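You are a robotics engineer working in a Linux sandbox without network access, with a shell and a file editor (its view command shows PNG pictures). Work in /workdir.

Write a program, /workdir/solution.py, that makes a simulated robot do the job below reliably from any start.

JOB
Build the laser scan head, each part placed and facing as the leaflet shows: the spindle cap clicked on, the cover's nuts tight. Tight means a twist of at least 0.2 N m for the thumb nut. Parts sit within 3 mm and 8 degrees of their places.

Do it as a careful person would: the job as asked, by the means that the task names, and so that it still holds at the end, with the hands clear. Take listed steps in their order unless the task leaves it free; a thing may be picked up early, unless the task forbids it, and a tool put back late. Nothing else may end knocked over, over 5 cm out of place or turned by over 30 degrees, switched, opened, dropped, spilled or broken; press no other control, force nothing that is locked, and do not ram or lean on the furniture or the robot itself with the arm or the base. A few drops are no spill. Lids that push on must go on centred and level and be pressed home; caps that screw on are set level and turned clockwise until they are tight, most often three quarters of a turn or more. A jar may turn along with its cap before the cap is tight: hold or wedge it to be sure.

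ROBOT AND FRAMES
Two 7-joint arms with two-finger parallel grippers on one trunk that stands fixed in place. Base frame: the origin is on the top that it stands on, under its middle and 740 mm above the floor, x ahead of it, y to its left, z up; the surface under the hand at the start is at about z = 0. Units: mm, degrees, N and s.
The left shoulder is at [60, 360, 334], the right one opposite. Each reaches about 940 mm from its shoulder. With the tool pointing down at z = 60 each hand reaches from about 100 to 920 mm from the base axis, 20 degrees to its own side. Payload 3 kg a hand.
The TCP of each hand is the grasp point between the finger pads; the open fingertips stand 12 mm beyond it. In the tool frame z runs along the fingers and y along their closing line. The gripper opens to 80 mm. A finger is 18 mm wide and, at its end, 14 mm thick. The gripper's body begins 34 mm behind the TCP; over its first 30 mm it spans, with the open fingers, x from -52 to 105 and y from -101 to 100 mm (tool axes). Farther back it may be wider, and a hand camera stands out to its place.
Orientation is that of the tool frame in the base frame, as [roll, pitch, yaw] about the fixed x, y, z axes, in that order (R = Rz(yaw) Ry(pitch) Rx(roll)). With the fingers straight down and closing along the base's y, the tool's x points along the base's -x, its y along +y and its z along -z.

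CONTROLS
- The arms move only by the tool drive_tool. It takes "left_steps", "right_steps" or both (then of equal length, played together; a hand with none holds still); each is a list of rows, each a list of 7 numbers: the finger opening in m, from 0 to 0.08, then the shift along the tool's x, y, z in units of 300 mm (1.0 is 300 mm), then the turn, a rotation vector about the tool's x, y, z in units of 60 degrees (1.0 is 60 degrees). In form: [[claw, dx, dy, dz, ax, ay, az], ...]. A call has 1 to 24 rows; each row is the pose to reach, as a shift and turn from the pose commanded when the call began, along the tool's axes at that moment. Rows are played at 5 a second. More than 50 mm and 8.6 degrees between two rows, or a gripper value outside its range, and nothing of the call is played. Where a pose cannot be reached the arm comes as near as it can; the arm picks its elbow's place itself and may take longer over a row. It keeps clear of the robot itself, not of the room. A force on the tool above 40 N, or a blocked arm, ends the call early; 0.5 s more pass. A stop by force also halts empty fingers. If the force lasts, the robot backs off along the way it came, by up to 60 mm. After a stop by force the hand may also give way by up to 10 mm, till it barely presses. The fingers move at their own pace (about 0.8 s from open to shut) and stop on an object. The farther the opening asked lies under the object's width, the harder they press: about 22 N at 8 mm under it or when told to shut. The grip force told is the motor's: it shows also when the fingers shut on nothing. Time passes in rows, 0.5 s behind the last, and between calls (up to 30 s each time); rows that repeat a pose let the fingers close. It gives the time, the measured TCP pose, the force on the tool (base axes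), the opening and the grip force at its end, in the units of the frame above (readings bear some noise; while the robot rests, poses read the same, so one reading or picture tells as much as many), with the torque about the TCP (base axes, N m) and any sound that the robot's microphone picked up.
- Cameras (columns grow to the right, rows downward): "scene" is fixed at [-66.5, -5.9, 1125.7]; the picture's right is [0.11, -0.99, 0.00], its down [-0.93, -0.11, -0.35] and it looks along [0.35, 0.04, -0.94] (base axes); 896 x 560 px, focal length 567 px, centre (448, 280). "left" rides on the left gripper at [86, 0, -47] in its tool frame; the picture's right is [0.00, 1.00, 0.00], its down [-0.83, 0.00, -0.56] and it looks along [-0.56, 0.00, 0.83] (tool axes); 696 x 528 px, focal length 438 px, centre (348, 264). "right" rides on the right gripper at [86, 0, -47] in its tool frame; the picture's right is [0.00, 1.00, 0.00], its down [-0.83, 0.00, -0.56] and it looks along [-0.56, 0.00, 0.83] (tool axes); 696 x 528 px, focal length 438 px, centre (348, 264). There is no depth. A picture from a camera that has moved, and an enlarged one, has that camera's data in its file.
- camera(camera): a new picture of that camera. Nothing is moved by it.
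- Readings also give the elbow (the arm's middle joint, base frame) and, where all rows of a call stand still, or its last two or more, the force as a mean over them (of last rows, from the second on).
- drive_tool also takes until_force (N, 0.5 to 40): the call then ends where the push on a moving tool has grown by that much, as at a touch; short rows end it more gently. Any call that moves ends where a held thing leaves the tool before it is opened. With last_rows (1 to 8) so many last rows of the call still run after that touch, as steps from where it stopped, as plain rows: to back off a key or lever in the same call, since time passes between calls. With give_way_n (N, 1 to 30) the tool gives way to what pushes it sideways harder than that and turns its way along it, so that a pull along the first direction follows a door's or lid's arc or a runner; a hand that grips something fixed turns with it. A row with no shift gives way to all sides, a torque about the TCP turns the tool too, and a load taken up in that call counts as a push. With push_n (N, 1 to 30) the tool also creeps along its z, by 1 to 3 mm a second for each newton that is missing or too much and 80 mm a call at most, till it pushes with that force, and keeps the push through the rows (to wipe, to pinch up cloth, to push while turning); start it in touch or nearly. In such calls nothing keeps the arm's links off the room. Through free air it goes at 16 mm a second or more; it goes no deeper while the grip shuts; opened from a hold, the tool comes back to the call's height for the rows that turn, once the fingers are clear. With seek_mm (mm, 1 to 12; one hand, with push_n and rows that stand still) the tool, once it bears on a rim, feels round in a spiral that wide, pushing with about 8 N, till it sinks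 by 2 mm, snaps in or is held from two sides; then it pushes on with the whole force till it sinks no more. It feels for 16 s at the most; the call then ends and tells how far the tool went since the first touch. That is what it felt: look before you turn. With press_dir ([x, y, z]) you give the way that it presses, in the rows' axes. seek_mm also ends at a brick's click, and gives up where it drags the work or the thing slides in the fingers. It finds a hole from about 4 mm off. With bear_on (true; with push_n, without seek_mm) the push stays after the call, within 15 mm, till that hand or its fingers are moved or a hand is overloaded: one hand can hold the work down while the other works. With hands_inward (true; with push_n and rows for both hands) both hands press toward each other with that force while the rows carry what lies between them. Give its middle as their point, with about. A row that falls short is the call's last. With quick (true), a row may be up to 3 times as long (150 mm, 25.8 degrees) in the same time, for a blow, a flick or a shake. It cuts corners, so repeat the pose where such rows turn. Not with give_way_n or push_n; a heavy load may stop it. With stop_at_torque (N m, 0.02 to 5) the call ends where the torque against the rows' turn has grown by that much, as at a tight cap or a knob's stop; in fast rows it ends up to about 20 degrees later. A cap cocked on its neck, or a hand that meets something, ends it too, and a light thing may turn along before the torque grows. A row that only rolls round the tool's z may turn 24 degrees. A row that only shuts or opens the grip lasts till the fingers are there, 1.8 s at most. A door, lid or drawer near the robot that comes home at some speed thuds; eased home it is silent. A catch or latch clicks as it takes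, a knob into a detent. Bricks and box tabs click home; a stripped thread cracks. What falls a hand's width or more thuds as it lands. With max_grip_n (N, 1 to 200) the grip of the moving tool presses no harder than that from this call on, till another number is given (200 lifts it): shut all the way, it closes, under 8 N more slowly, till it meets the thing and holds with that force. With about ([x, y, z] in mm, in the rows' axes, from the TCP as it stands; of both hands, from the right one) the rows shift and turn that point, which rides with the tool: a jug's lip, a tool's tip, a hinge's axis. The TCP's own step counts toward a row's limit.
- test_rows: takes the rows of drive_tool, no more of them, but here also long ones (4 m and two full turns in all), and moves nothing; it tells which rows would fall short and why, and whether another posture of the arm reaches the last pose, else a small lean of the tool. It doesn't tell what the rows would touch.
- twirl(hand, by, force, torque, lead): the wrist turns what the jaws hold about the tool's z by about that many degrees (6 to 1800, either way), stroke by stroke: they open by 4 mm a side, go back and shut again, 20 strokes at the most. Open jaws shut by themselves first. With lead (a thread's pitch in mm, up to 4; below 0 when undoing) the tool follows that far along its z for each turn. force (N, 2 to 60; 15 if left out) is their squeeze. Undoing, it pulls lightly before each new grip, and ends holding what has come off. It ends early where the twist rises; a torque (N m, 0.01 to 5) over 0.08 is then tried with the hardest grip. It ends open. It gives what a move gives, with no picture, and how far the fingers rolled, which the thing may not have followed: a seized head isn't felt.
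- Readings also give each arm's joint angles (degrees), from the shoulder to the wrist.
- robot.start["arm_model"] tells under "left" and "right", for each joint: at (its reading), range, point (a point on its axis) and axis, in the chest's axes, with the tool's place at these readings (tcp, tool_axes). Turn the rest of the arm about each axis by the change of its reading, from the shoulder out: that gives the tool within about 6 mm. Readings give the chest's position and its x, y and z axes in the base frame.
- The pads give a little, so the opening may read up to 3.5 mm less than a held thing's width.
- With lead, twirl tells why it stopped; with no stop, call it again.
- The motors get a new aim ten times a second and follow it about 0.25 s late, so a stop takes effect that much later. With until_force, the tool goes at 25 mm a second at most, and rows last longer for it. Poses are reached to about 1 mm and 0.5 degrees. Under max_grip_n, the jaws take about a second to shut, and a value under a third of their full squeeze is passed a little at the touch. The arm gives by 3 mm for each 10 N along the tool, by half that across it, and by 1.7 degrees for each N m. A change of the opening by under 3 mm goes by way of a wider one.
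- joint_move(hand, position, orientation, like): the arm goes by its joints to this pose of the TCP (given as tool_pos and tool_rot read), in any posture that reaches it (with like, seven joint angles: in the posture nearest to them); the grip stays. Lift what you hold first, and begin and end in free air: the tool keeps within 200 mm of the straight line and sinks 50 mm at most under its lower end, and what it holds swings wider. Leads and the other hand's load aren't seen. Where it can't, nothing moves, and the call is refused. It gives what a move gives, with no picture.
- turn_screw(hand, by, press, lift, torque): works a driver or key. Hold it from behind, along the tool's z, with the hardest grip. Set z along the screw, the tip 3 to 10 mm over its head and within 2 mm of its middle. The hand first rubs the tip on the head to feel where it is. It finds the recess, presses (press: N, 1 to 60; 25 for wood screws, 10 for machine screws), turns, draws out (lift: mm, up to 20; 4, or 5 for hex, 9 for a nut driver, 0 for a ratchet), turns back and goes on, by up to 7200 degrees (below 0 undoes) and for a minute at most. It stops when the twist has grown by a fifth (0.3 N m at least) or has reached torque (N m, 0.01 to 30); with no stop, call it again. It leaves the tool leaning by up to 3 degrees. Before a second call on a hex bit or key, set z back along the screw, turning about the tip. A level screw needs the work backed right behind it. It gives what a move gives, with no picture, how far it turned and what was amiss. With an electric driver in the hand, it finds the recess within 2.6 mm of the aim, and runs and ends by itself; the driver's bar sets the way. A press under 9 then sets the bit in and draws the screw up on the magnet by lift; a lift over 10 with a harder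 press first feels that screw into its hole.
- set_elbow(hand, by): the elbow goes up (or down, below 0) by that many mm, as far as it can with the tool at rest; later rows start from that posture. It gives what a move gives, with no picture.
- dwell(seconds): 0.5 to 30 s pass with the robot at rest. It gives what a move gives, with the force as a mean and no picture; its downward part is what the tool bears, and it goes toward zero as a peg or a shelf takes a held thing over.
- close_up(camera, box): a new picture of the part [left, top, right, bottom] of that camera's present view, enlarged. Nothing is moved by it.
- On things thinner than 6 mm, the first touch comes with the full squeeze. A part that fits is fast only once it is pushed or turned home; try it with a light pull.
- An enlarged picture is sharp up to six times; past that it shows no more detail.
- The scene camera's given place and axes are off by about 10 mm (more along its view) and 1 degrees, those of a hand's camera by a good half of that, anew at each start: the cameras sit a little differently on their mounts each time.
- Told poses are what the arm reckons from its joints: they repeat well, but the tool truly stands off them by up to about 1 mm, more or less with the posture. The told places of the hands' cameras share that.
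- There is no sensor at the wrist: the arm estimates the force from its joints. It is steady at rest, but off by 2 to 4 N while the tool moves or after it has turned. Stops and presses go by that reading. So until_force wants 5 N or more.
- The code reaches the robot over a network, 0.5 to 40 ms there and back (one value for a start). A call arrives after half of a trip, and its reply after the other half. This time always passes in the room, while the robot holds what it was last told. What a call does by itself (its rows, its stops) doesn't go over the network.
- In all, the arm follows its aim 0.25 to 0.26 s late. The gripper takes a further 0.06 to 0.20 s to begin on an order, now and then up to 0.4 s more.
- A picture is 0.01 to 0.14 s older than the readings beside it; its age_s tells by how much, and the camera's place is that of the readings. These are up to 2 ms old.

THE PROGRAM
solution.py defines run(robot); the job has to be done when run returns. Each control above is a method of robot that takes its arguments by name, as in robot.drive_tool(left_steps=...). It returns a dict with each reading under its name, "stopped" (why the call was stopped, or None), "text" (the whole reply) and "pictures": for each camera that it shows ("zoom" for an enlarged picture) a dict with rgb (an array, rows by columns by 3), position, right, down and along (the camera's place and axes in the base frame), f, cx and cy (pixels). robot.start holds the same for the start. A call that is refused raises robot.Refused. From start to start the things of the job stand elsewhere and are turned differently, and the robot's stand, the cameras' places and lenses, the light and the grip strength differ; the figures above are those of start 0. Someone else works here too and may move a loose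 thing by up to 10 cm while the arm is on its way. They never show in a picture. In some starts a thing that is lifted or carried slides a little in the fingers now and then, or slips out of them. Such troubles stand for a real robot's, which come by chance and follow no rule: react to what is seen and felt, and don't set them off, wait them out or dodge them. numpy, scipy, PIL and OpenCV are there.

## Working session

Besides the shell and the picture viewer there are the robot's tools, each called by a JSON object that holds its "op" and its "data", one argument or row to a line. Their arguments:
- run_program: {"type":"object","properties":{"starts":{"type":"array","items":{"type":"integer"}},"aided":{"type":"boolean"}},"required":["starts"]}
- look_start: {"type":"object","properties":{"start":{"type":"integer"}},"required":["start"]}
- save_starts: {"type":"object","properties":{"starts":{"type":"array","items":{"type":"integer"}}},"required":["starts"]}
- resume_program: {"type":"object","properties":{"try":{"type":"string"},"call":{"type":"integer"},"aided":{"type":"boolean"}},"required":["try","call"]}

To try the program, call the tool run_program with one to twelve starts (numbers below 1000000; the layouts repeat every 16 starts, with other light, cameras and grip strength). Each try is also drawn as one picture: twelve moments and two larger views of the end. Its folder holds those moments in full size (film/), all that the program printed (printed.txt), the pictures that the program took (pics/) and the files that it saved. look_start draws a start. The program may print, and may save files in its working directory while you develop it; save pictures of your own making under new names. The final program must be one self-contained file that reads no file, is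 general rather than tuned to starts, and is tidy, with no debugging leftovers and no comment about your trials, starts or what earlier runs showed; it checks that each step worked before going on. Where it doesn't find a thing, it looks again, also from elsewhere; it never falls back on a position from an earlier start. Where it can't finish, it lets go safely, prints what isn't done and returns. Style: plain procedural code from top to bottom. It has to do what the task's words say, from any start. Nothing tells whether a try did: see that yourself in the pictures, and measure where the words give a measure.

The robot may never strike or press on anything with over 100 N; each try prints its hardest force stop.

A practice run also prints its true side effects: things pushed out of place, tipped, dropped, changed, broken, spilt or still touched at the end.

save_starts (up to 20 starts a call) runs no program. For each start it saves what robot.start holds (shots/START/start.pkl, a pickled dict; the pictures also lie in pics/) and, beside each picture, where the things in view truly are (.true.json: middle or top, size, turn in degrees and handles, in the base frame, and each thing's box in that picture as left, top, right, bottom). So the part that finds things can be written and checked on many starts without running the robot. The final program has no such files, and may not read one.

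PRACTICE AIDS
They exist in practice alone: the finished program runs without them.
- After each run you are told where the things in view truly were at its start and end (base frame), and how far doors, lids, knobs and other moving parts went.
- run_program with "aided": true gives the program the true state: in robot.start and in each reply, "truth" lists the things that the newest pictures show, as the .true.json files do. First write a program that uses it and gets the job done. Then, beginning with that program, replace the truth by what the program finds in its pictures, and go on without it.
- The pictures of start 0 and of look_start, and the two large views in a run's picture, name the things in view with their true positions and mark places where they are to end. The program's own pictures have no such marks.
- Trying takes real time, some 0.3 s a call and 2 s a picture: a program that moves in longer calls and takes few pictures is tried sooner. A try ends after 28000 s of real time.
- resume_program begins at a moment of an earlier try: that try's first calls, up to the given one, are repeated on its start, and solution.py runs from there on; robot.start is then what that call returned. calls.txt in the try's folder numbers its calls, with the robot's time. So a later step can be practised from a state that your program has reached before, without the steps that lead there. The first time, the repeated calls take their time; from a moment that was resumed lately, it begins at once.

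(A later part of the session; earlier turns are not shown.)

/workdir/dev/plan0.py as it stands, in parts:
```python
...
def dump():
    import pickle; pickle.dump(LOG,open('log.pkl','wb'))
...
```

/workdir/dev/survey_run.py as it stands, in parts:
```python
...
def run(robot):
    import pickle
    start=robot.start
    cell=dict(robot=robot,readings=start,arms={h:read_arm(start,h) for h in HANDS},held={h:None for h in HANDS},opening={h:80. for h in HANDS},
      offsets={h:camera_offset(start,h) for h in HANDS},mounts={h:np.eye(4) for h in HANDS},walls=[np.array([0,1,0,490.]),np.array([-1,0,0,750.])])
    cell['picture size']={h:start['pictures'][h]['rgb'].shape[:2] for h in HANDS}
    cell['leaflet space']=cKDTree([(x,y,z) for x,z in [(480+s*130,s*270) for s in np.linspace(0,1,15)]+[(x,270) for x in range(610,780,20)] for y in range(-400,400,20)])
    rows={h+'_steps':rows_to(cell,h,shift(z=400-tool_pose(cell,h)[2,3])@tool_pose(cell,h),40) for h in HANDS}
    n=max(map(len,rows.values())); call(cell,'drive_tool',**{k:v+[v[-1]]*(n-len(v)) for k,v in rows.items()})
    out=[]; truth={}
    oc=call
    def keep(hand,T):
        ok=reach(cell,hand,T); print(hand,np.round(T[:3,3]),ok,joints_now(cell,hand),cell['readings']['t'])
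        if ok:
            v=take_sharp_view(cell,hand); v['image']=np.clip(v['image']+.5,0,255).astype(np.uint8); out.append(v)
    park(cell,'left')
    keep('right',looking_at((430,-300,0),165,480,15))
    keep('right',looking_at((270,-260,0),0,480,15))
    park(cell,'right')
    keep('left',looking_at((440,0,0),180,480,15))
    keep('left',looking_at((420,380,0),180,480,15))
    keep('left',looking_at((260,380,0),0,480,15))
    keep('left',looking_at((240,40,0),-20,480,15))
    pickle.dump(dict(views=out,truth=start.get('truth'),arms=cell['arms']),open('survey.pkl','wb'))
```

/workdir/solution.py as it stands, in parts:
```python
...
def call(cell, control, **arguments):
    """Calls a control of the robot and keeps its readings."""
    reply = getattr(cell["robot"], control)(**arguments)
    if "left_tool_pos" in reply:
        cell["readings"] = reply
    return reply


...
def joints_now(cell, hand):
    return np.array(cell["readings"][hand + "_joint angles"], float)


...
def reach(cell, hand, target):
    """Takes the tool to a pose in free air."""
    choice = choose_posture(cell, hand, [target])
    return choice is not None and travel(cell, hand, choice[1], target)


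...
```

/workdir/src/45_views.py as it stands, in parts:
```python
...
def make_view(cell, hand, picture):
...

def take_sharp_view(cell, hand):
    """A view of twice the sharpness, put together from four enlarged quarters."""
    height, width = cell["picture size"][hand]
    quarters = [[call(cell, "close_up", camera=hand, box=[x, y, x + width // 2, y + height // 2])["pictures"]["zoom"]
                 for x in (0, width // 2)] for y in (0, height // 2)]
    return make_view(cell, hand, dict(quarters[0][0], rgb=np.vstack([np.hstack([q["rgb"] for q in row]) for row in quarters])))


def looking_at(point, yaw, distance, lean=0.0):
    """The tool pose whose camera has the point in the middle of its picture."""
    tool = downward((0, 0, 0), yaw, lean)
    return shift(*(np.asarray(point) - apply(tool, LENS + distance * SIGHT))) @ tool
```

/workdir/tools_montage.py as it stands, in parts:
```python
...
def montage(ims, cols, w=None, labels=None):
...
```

```bash
cd /workdir && cat dev/devlib.py dev/t3.py tools_montage.py; cat runs/008_start8/printed.txt | head -30; cat runs/008_start8/calls.txt | head -60; ls runs/008_start8 runs/008_start8/pics | head -60
python -c "
import pickle,cv2,numpy as np,sys
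sys.path.insert(0,'.')
from tools_montage import montage
d=pickle.load(open('runs/008_start8/survey.pkl','rb'))
ims=[v['image'] for v in d['views']]
print([i.shape for i in ims])
m=montage(ims,3,660,None) if True else None
print(type(m))
"
```

```text
import pickle,sys,glob,time,json
for f in ['src/00_head.py','src/10_shapes.py','src/20_edges.py','dev/dims.py']: exec(open(f).read())
from tools_montage import *
np.set_printoptions(precision=2,suppress=True,linewidth=170)
def told_tool(r,h): return pose(r[h+'_tool_pos'],Rotation.from_euler('xyz',r[h+'_tool_rot'],degrees=True).as_matrix())
def mkview(l):
    p=l['pic']; R=Rotation.from_matrix(np.array([p['right'],p['down'],p['along']]).T).as_matrix()
    im=cv2.GaussianBlur(p['rgb'].astype(np.float32),(0,0),0.6)
    return dict(camera=pose(p['position'],R),f=p['f'],centre=np.array([p['cx'],p['cy']])-.5,image=im,noise=2.5,rgb=p['rgb'],tag=l['tag'],hand=l['cam'],read=l['read'])
def six(x): return shift(*x[:3])@turn(*x[3:6])
def overlay(view,items,crop=None,scale=1):
    im=view['rgb'].copy()
    if scale!=1: im=cv2.resize(im,None,fx=scale,fy=scale,interpolation=cv2.INTER_CUBIC)
    allp=[]
    for model,placed in items:
        s,px,n=edge_points(view,model,placed); px=(px+.5)*scale-.5; allp.append(px)
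        for p,k in zip(px,n):
            t=np.array([k[1],-k[0]])*1.2
            cv2.line(im,tuple(((p-t)*16).astype(int)),tuple(((p+t)*16).astype(int)),(0,255,255),1,cv2.LINE_AA,4)
    if crop and allp and len(allp[0]):
        a=np.vstack(allp); lo=np.maximum(a.min(0)-crop,0).astype(int); hi=(a.max(0)+crop).astype(int); im=im[lo[1]:hi[1],lo[0]:hi[0]]
    return im
def fit_dims(name,groups,reaches,fixed=(),sig=3,free_view=0.4):
    """groups: list of (views, object pose); each view gets a small pose error of its own"""
    fn,d=D[name]; d=dict(d); keys=[k for k in d if k not in fixed]
    V=[(v,T) for vs,T in groups for v in vs]
    P=[inverse(v['camera']@v.get('mount',np.eye(4)))@T for v,T in V]
    for reach in reaches:
        M=build(fn(d),1.0 if name!='scan head chassis' else 2.0); C=M['corners']; e=M['ends']; ia,ib,t=e[:,0].astype(int),e[:,1].astype(int),e[:,2:]
        dC=[(np.vstack([c for c,_ in fn({**d,k:d[k]+1e-3})])-C)/1e-3 for k in keys]
        n=len(keys)+6*len(V); rows=[]
        for i,(v,T) in enumerate(V):
            s,px,nm=edge_points(v,M,P[i])
            if len(s)<5: continue
            pts=M['points'][s]; J=np.zeros((len(s),n))
            for j,dc in enumerate(dC): J[:,j]=((project(v,apply(P[i],pts+.01*(dc[ia[s]]*(1-t[s])+dc[ib[s]]*t[s])))-px)*nm).sum(1)*100
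            for j in range(6): J[:,len(keys)+6*i+j]=((project(v,apply(P[i]@six(np.eye(6)[j]*.01),pts))-px)*nm).sum(1)*100
            w=np.clip(reach*v['f']/P[i][2,3],1.5,40)
            rows.append((J,*edges_across(v,px,nm,w),np.full(len(s),w)))
        J,off,st,w=(np.concatenate(c) for c in zip(*rows))
        pri=np.r_[np.full(len(keys),sig),np.tile([3,3,3,free_view,free_view,2],len(V))]**-2.; x=np.zeros(n)
        for sh in (.6,.45,.35,.3,.3):
            m=off-(J@x)[:,None]; b=np.maximum(sh*w,.6); be=st*np.exp(-.5*(m/b[:,None])**2); W=be/(be.sum(1,keepdims=True)+.15)/b[:,None]**2/4
            H=J.T@(J*W.sum(1)[:,None])+np.diag(pri); x+=np.linalg.solve(H,J.T@(W*m).sum(1)-x*pri)
        for j,k in enumerate(keys): d[k]+=x[j]
        for i in range(len(V)): P[i]=P[i]@six(x[len(keys)+6*i:][:6])
    sd=np.sqrt(np.diag(np.linalg.inv(H)))
    print(name,' '.join(f'{k}={d[k]:.2f}'+('?' if sd[j]>.15 else '') for j,k in enumerate(keys)),'rms px',np.sqrt((W*m*m).sum()/W.sum()).round(2))
    return d,build(fn(d)),[v for v,T in V],P
exec(open('dev/devlib.py').read())
from scipy.optimize import least_squares
fn,d=D['scan head chassis']; d=dict(d,bv=.4,bz=1,cz=1.3,ch=1.2,sr=2.5,sh=71); M=build(fn(d),3)
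mounts=pickle.load(open('dev/mounts.pkl','rb'))
for k,(run,F0,hand) in enumerate((('007_start1',shift(337,-59)@turn(z=-92),'left'),('006_start7',shift(240,-13)@turn(z=8),'left'),('006_start7',shift(240,-13)@turn(z=8),'right'),('004_start4',shift(283,-34)@turn(z=77),'left'))):
    L=pickle.load(open(f'runs/{run}/log.pkl','rb'))
    V=[mkview(l) for l in L if 'chassis' in l['tag'] and l['cam']==hand and l['pic']['f']<500]
    X,F=mounts[k]; P=[];qs=[]
    for v in V:
        P0=inverse(v['camera']@X)@F
        x,q,sd=fit(M,[v],lambda x,v:P0@six(x),[4,4,4,1,1,1],[3,2,1.5,1,.7,.5,.5]); P.append(P0@six(x)); qs.append(q)
    def res(x,w=1):
        out=[]
        for v,p in zip(V,P):
            E=inverse(F0@six(x[6:12]))@v['camera']@six(x[:6])@p
            out.append(np.r_[E[:3,3],turn_vector(E)*4])
        return np.r_[np.concatenate(out),x[:6]*[.05,.05,.05,.5,.5,.5],x[8]*.2,x[9:11]*10]
    s=least_squares(res,np.zeros(12)); print(run,hand,s.x,np.array(qs)); r=res(s.x)[:6*len(V)].reshape(-1,6); r[:,3:]/=4; print(r.std(0), abs(r).max(0))
    # distortion check: radial residual against radius
    rr=[];ee=[]
    for v,p in zip(V,P):
        sh,px,n=edge_points(v,M,p); o,st=edges_across(v,px,n,1.5); ok=st[:,0]>.7; c=px-v['centre']; rad=np.linalg.norm(c,axis=1); cs=(unit(c)*n).sum(1); ok&=abs(cs)>.7
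        rr+=list(rad[ok]); ee+=list((o[:,0]/cs)[ok])
    rr=np.array(rr);ee=np.array(ee); print('radial',np.array([np.median(ee[(rr>a)&(rr<a+50)]) if ((rr>a)&(rr<a+50)).sum()>20 else np.nan for a in range(0,400,50)]))
import sys, numpy as np
from PIL import Image, ImageDraw
def montage(ims, cols, w=None, labels=None):
    ims=[Image.fromarray(i) if isinstance(i,np.ndarray) else (Image.open(i).convert('RGB') if isinstance(i,str) else i) for i in ims]
    if w: ims=[i.resize((w,int(i.height*w/i.width)),Image.LANCZOS) for i in ims]
    W=max(i.width for i in ims);H=max(i.height for i in ims)
    rows=(len(ims)+cols-1)//cols
    M=Image.new('RGB',(W*cols,H*rows))
    d=ImageDraw.Draw(M)
    for k,i in enumerate(ims):
        M.paste(i,((k%cols)*W,(k//cols)*H))
        if labels: d.text(((k%cols)*W+3,(k//cols)*H+3),str(labels[k]),fill=(0,255,0))
    return M
right [ 346. -277.  385.] True [ -9.  -40.5  16.4 144.3  15.1  89.6  15.3] 4.3
right [ 357. -260.  385.] True [  -8.6  -61.1   24.5  159.3   21.6   65.4 -180.2] 9.8
left [353.  -0. 385.] True [ 47.9 -10.3  -1.3 121.   10.6  79.9  43.8] 14.1
left [333. 380. 385.] True [  2.5 -42.5  -4.7 146.6  -3.4  90.5  -0.2] 16.4
left [347. 380. 385.] True [  -5.1  -62.7    0.3  163.4    1.8   64.3 -185.6] 21.7
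left [322.  10. 385.] True [  49.1  -28.2    6.3  142.6   -6.9   53.5 -141.2] 24.1
1 1.0 s drive_tool
2 2.4 s joint_move
3 4.3 s joint_move
4 4.4 s close_up
5 4.4 s close_up
6 4.4 s close_up
7 4.4 s close_up
8 9.8 s joint_move
9 9.8 s close_up
10 9.8 s close_up
11 9.9 s close_up
12 9.9 s close_up
13 12.0 s joint_move
14 14.1 s joint_move
15 14.1 s close_up
16 14.2 s close_up
17 14.2 s close_up
18 14.2 s close_up
19 16.4 s joint_move
20 16.4 s close_up
21 16.5 s close_up
22 16.5 s close_up
23 16.5 s close_up
24 21.7 s joint_move
25 21.7 s close_up
26 21.7 s close_up
27 21.7 s close_up
28 21.7 s close_up
29 24.1 s joint_move
30 24.1 s close_up
31 24.1 s close_up
32 24.1 s close_up
33 24.1 s close_up
runs/008_start8:
calls.txt
film
film.png
pics
printed.txt
solution.py
survey.pkl

runs/008_start8/pics:
000_left.json
000_left.png
000_right.json
000_right.png
000_scene.json
000_scene.png
004_zoom.json
004_zoom.png
005_zoom.json
005_zoom.png
006_zoom.json
006_zoom.png
007_zoom.json
007_zoom.png
010_zoom.json
010_zoom.png
011_zoom.json
011_zoom.png
012_zoom.json
012_zoom.png
013_zoom.json
013_zoom.png
016_zoom.json
016_zoom.png
017_zoom.json
017_zoom.png
018_zoom.json
018_zoom.png
019_zoom.json
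019_zoom.png
022_zoom.json
022_zoom.png
023_zoom.json
023_zoom.png
024_zoom.json
024_zoom.png
025_zoom.json
025_zoom.png
028_zoom.json
028_zoom.png
029_zoom.json
029_zoom.png
030_zoom.json
030_zoom.png
031_zoom.json
031_zoom.png
033_zoom.json
033_zoom.png
034_zoom.json
034_zoom.png
[(1056, 1392, 3), (1056, 1392, 3), (1056, 1392, 3), (1056, 1392, 3), (1056, 1392, 3), (1056, 1392, 3)]
<class 'PIL.Image.Image'>
```

```bash
cd /workdir && python -c "
import pickle,cv2,numpy as np,sys
sys.path.insert(0,'.')
from tools_montage import montage
d=pickle.load(open('runs/008_start8/survey.pkl','rb'))
ims=[v['image'] for v in d['views']]
montage(ims,2,960,list(range(6))).save('view/a.png')
for t in d['truth']: print(t)
"
```

```text
{'name': 'scan head chassis', 'centre': [291.0, 32.0, 36.0], 'size': [280.0, 170.0, 72.0], 'yaw': 0.0, 'tilt': 0, 'foot_top_z': [0.0, 72.0]}
{'name': 'laser module', 'centre': [423.0, 174.0, 21.0], 'size': [50.0, 26.0, 41.0], 'yaw': -40.0, 'tilt': 0, 'foot_top_z': [0.0, 41.0]}
{'name': 'collimator lens', 'centre': [322.0, 425.0, 21.0], 'size': [14.0, 32.0, 41.0], 'yaw': -151.0, 'tilt': 0, 'foot_top_z': [0.0, 41.0]}
{'name': 'slit plate', 'centre': [409.0, 297.0, 21.0], 'size': [14.0, 32.0, 42.0], 'yaw': 142.0, 'tilt': 0, 'foot_top_z': [0.0, 42.0]}
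{'name': 'beam shaper', 'centre': [176.0, 211.0, 18.0], 'size': [14.0, 32.0, 36.0], 'yaw': -103.0, 'tilt': 0, 'foot_top_z': [0.0, 36.0]}
{'name': 'corner mirror', 'centre': [486.0, 242.0, 20.0], 'size': [26.0, 26.0, 40.0], 'yaw': 126.0, 'tilt': 0, 'foot_top_z': [0.0, 40.0]}
{'name': 'scan lens', 'centre': [342.0, 261.0, 18.0], 'size': [16.0, 56.0, 35.0], 'yaw': 65.0, 'tilt': 0, 'foot_top_z': [0.0, 35.0]}
{'name': 'sloped mirror', 'centre': [350.0, 551.0, 18.0], 'size': [22.0, 50.0, 36.0], 'yaw': -16.0, 'tilt': 0, 'foot_top_z': [0.0, 36.0]}
{'name': 'beam sensor', 'centre': [229.0, 365.0, 16.0], 'size': [24.0, 22.0, 32.0], 'yaw': 20.0, 'tilt': 0, 'foot_top_z': [0.0, 32.0]}
{'name': 'polygon mirror', 'centre': [535.0, 379.0, 7.0], 'size': [47.0, 54.0, 14.0], 'yaw': -81.0, 'tilt': 0, 'foot_top_z': [0.0, 14.0]}
{'name': 'spindle cap', 'centre': [158.0, 444.0, 8.0], 'size': [20.0, 20.0, 15.0], 'yaw': 163.0, 'tilt': 0, 'foot_top_z': [0.0, 15.0]}
{'name': 'thumb nut', 'centre': [481.0, 46.0, 9.0], 'size': [27.0, 27.0, 18.0], 'yaw': -106.0, 'tilt': 0, 'foot_top_z': [0.0, 18.0]}
{'name': 'thumb nut', 'centre': [388.0, -156.0, 9.0], 'size': [27.0, 27.0, 18.0], 'yaw': 78.0, 'tilt': 0, 'foot_top_z': [0.0, 18.0]}
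{'name': 'leaflet', 'centre': [646.0, 118.0, 133.0], 'size': [420.0, 193.0, 265.0], 'yaw': -86.0, 'tilt': 0, 'foot_top_z': [0.0, 265.0]}
```

View /workdir/view/a.png

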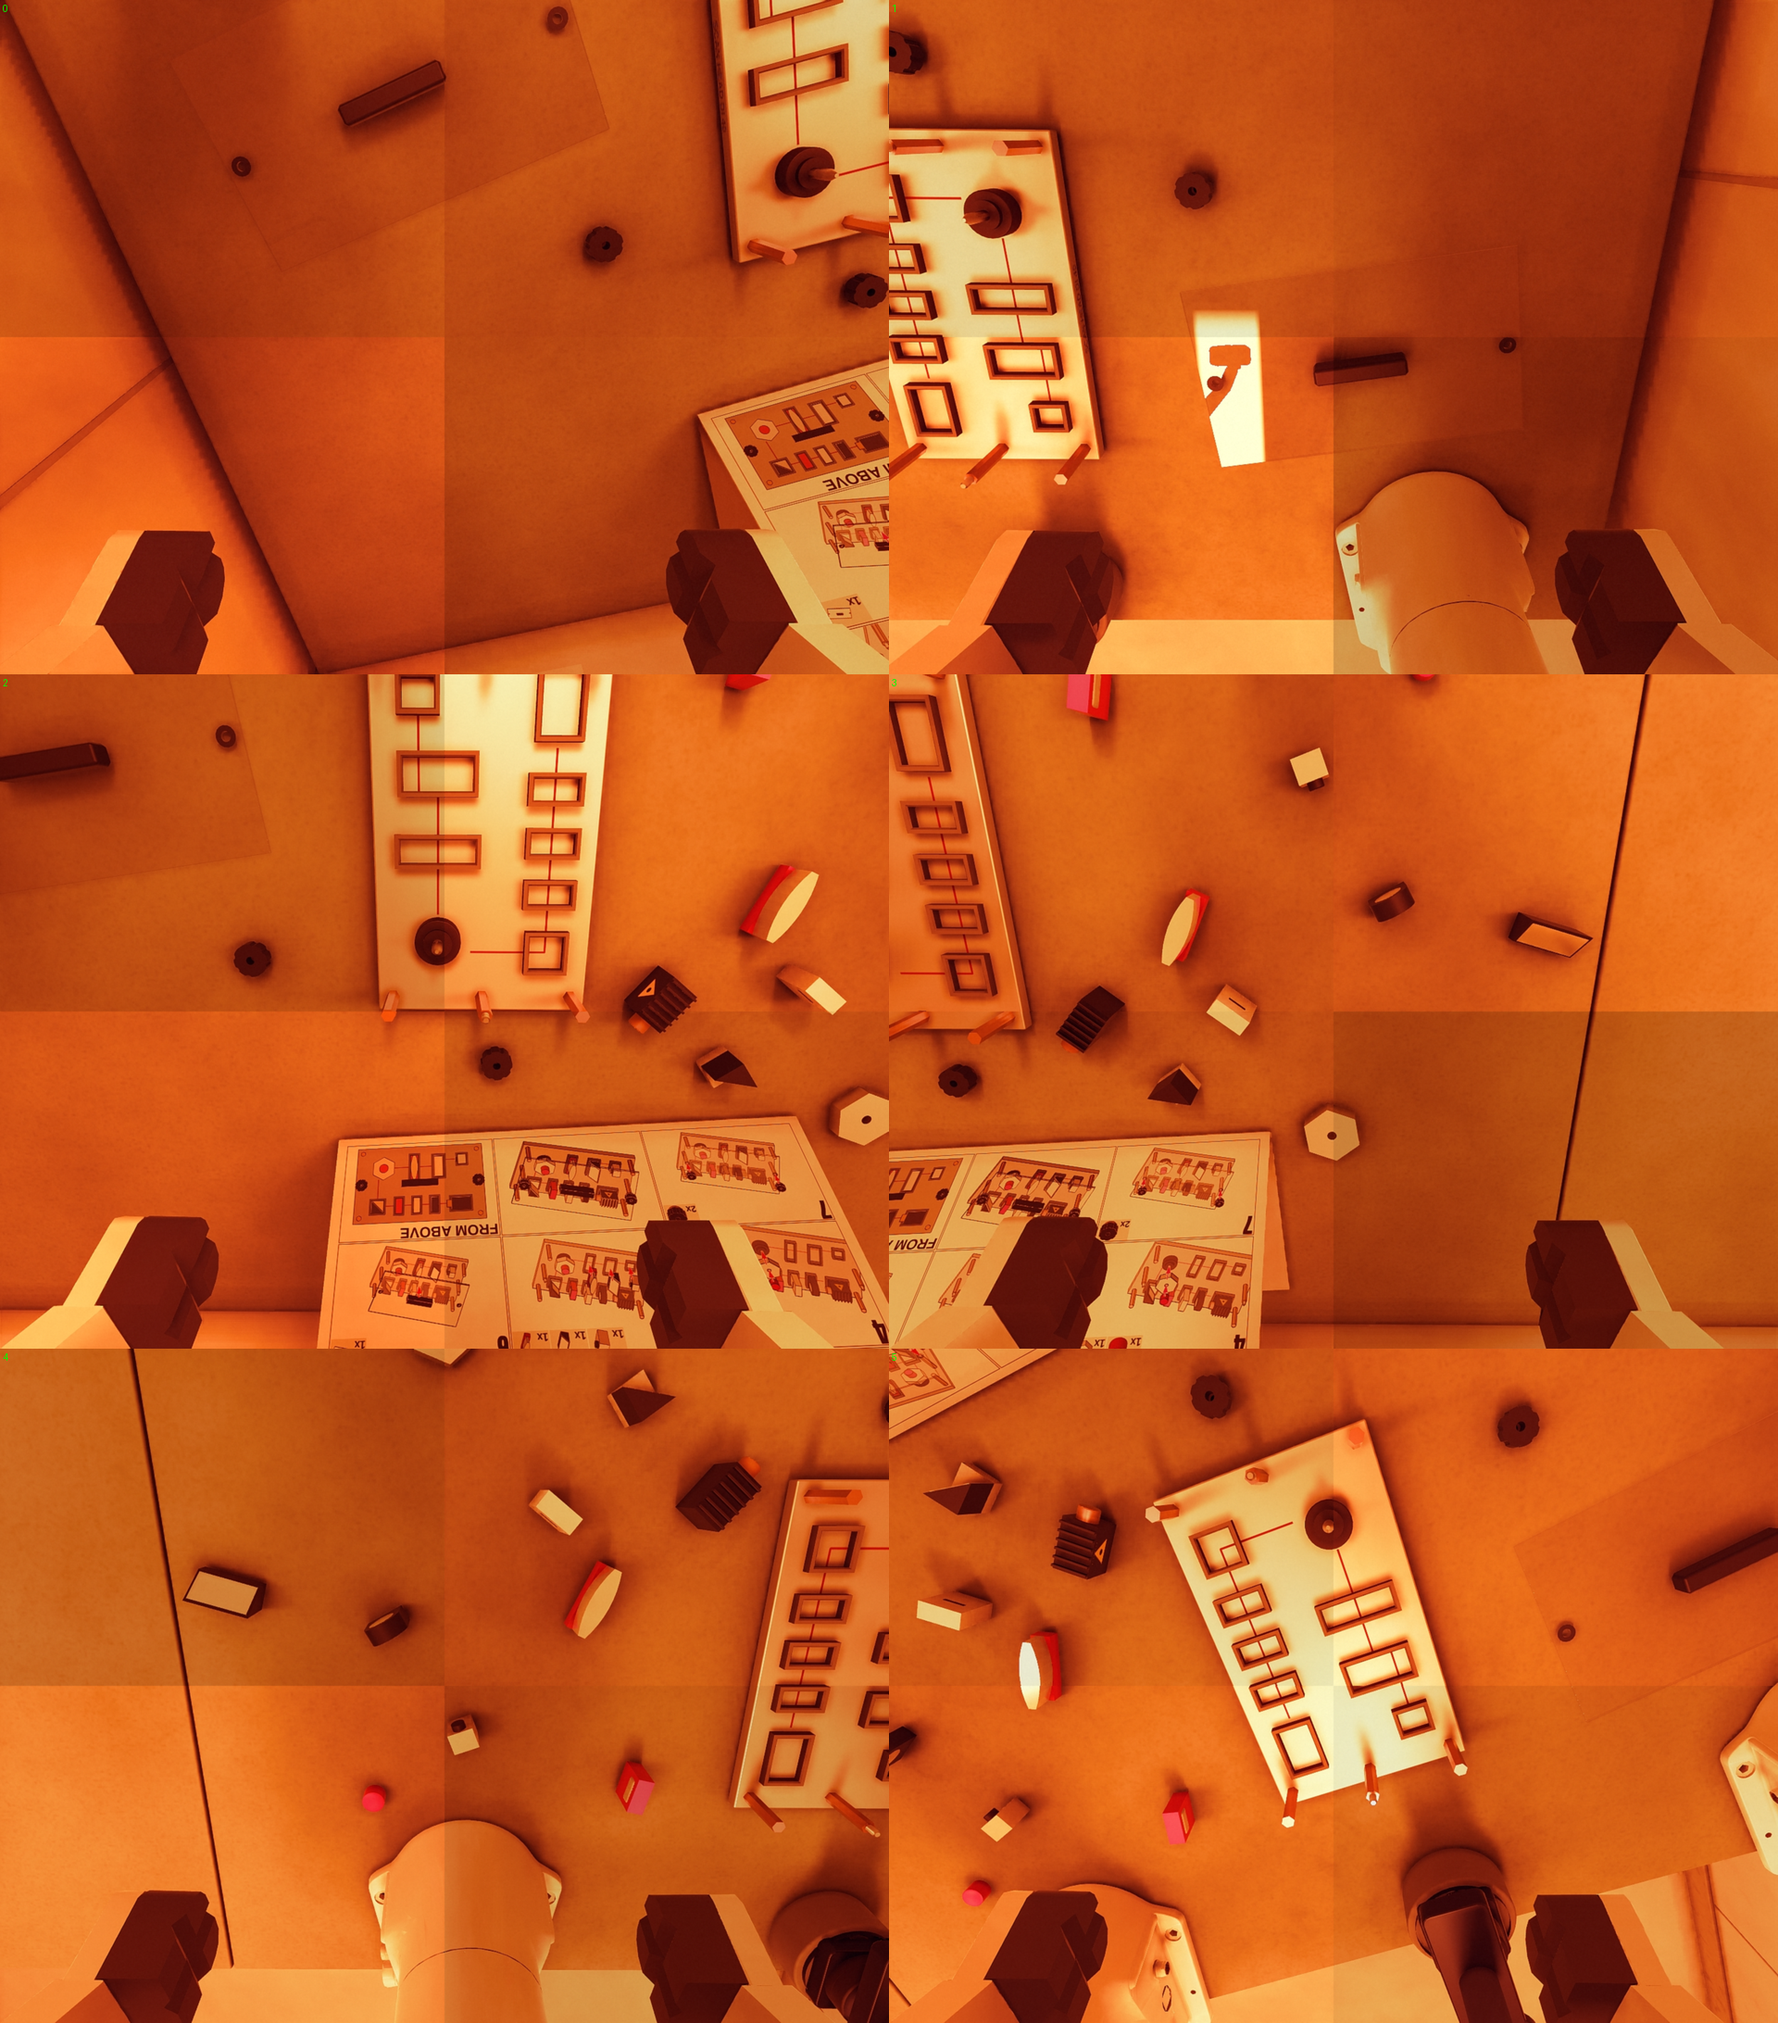

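```bash
cd /workdir && cat > dev/wrap.py <<'EOF'

# ---- development wrapper (not part of the final program)
_plain_run = run
def run(robot):
    import pickle, traceback, time
    log = []
    def pack(r):
        r = dict(r)
        r['pictures'] = {k: dict(p, rgb=cv2.imencode('.png', p['rgb'], [cv2.IMWRITE_PNG_COMPRESSION, 1])[1]) for k, p in r.get('pictures', {}).items()}
        return r
    class Proxy:
        Refused = robot.Refused
        start = robot.start
        def __getattr__(self, name):
            def control(**args):
                try:
                    r = getattr(robot, name)(**args)
                except robot.Refused as e:
                    log.append((name, args, str(e))); raise
                log.append((name, args, pack(r)))
                return r
            return control
    log.append(('start', {}, pack(robot.start)))
    globals()['LOG'] = log
    try:
        _plain_run(Proxy())
    except Exception:
        traceback.print_exc(file=__import__('sys').stdout)
    print('cpu', round(time.process_time()), 'calls', len(log))
    pickle.dump(log, open('log.pkl', 'wb'))
EOF
python - <<'EOF'
import re
s=open('/workdir/src/45_views.py').read()
old=s[s.index('def take_sharp_view'):s.index('def looking_at')]
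new='''def join_pictures(first, second, axis):
    """Joins two pictures edge to edge; the brighter one is dimmed to the other's exposure."""
    a, b = first.take([-2, -1], axis).mean(axis), second.take([0, 1], axis).mean(axis)
    usable = (np.minimum(a, b) > 8) & (np.maximum(a, b) < 250)
    gain = np.array([np.median(a[ok, k] / b[ok, k]) if ok.sum() > 30 else np.nan for k, ok in enumerate(usable.T)])
    gain = np.where(np.isnan(gain), np.nanmedian(np.r_[gain, 1.0]), gain).astype(np.float32)
    return np.concatenate([first / gain, second] if gain.mean() > 1 else [first, second * gain], axis)


def take_sharp_view(cell, hand):
    """A view of twice the sharpness, put together from four enlarged quarters."""
    height, width = cell["picture size"][hand]
    quarters = [[call(cell, "close_up", camera=hand, box=[x, y, x + width // 2, y + height // 2])["pictures"]["zoom"]
                 for x in (0, width // 2)] for y in (0, height // 2)]
    halves = [join_pictures(*(quarter["rgb"].astype(np.float32) for quarter in row), 1) for row in quarters]
    return make_view(cell, hand, dict(quarters[0][0], rgb=join_pictures(*halves, 0)))


'''
open('/workdir/src/45_views.py','w').write(s.replace(old,new))
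s=open('/workdir/dev/survey_run.py').read()
s=s.replace("            v=take_sharp_view(cell,hand); v['image']=np.clip(v['image']+.5,0,255).astype(np.uint8); out.append(v)\n","            v=take_sharp_view(cell,hand)\n")
s=s.replace("ok=reach(cell,hand,T); print(hand,np.round(T[:3,3]),ok,joints_now(cell,hand),cell['readings']['t'])","ok=reach(cell,hand,T)\n        if not ok: print('FAILED',hand,np.round(T[:3,3]))")
s=s[:s.index("    pickle.dump")]
open('/workdir/dev/survey_run.py','w').write(s)
EOF
cat src/*.py dev/survey_run.py dev/wrap.py > solution.py; python -c "import solution"; tail -32 solution.py | head -8
```

```text
    keep('left',looking_at((260,380,0),0,480,15))
    keep('left',looking_at((240,40,0),-20,480,15))

# ---- development wrapper (not part of the final program)
_plain_run = run
def run(robot):
    import pickle, traceback, time
    log = []
```

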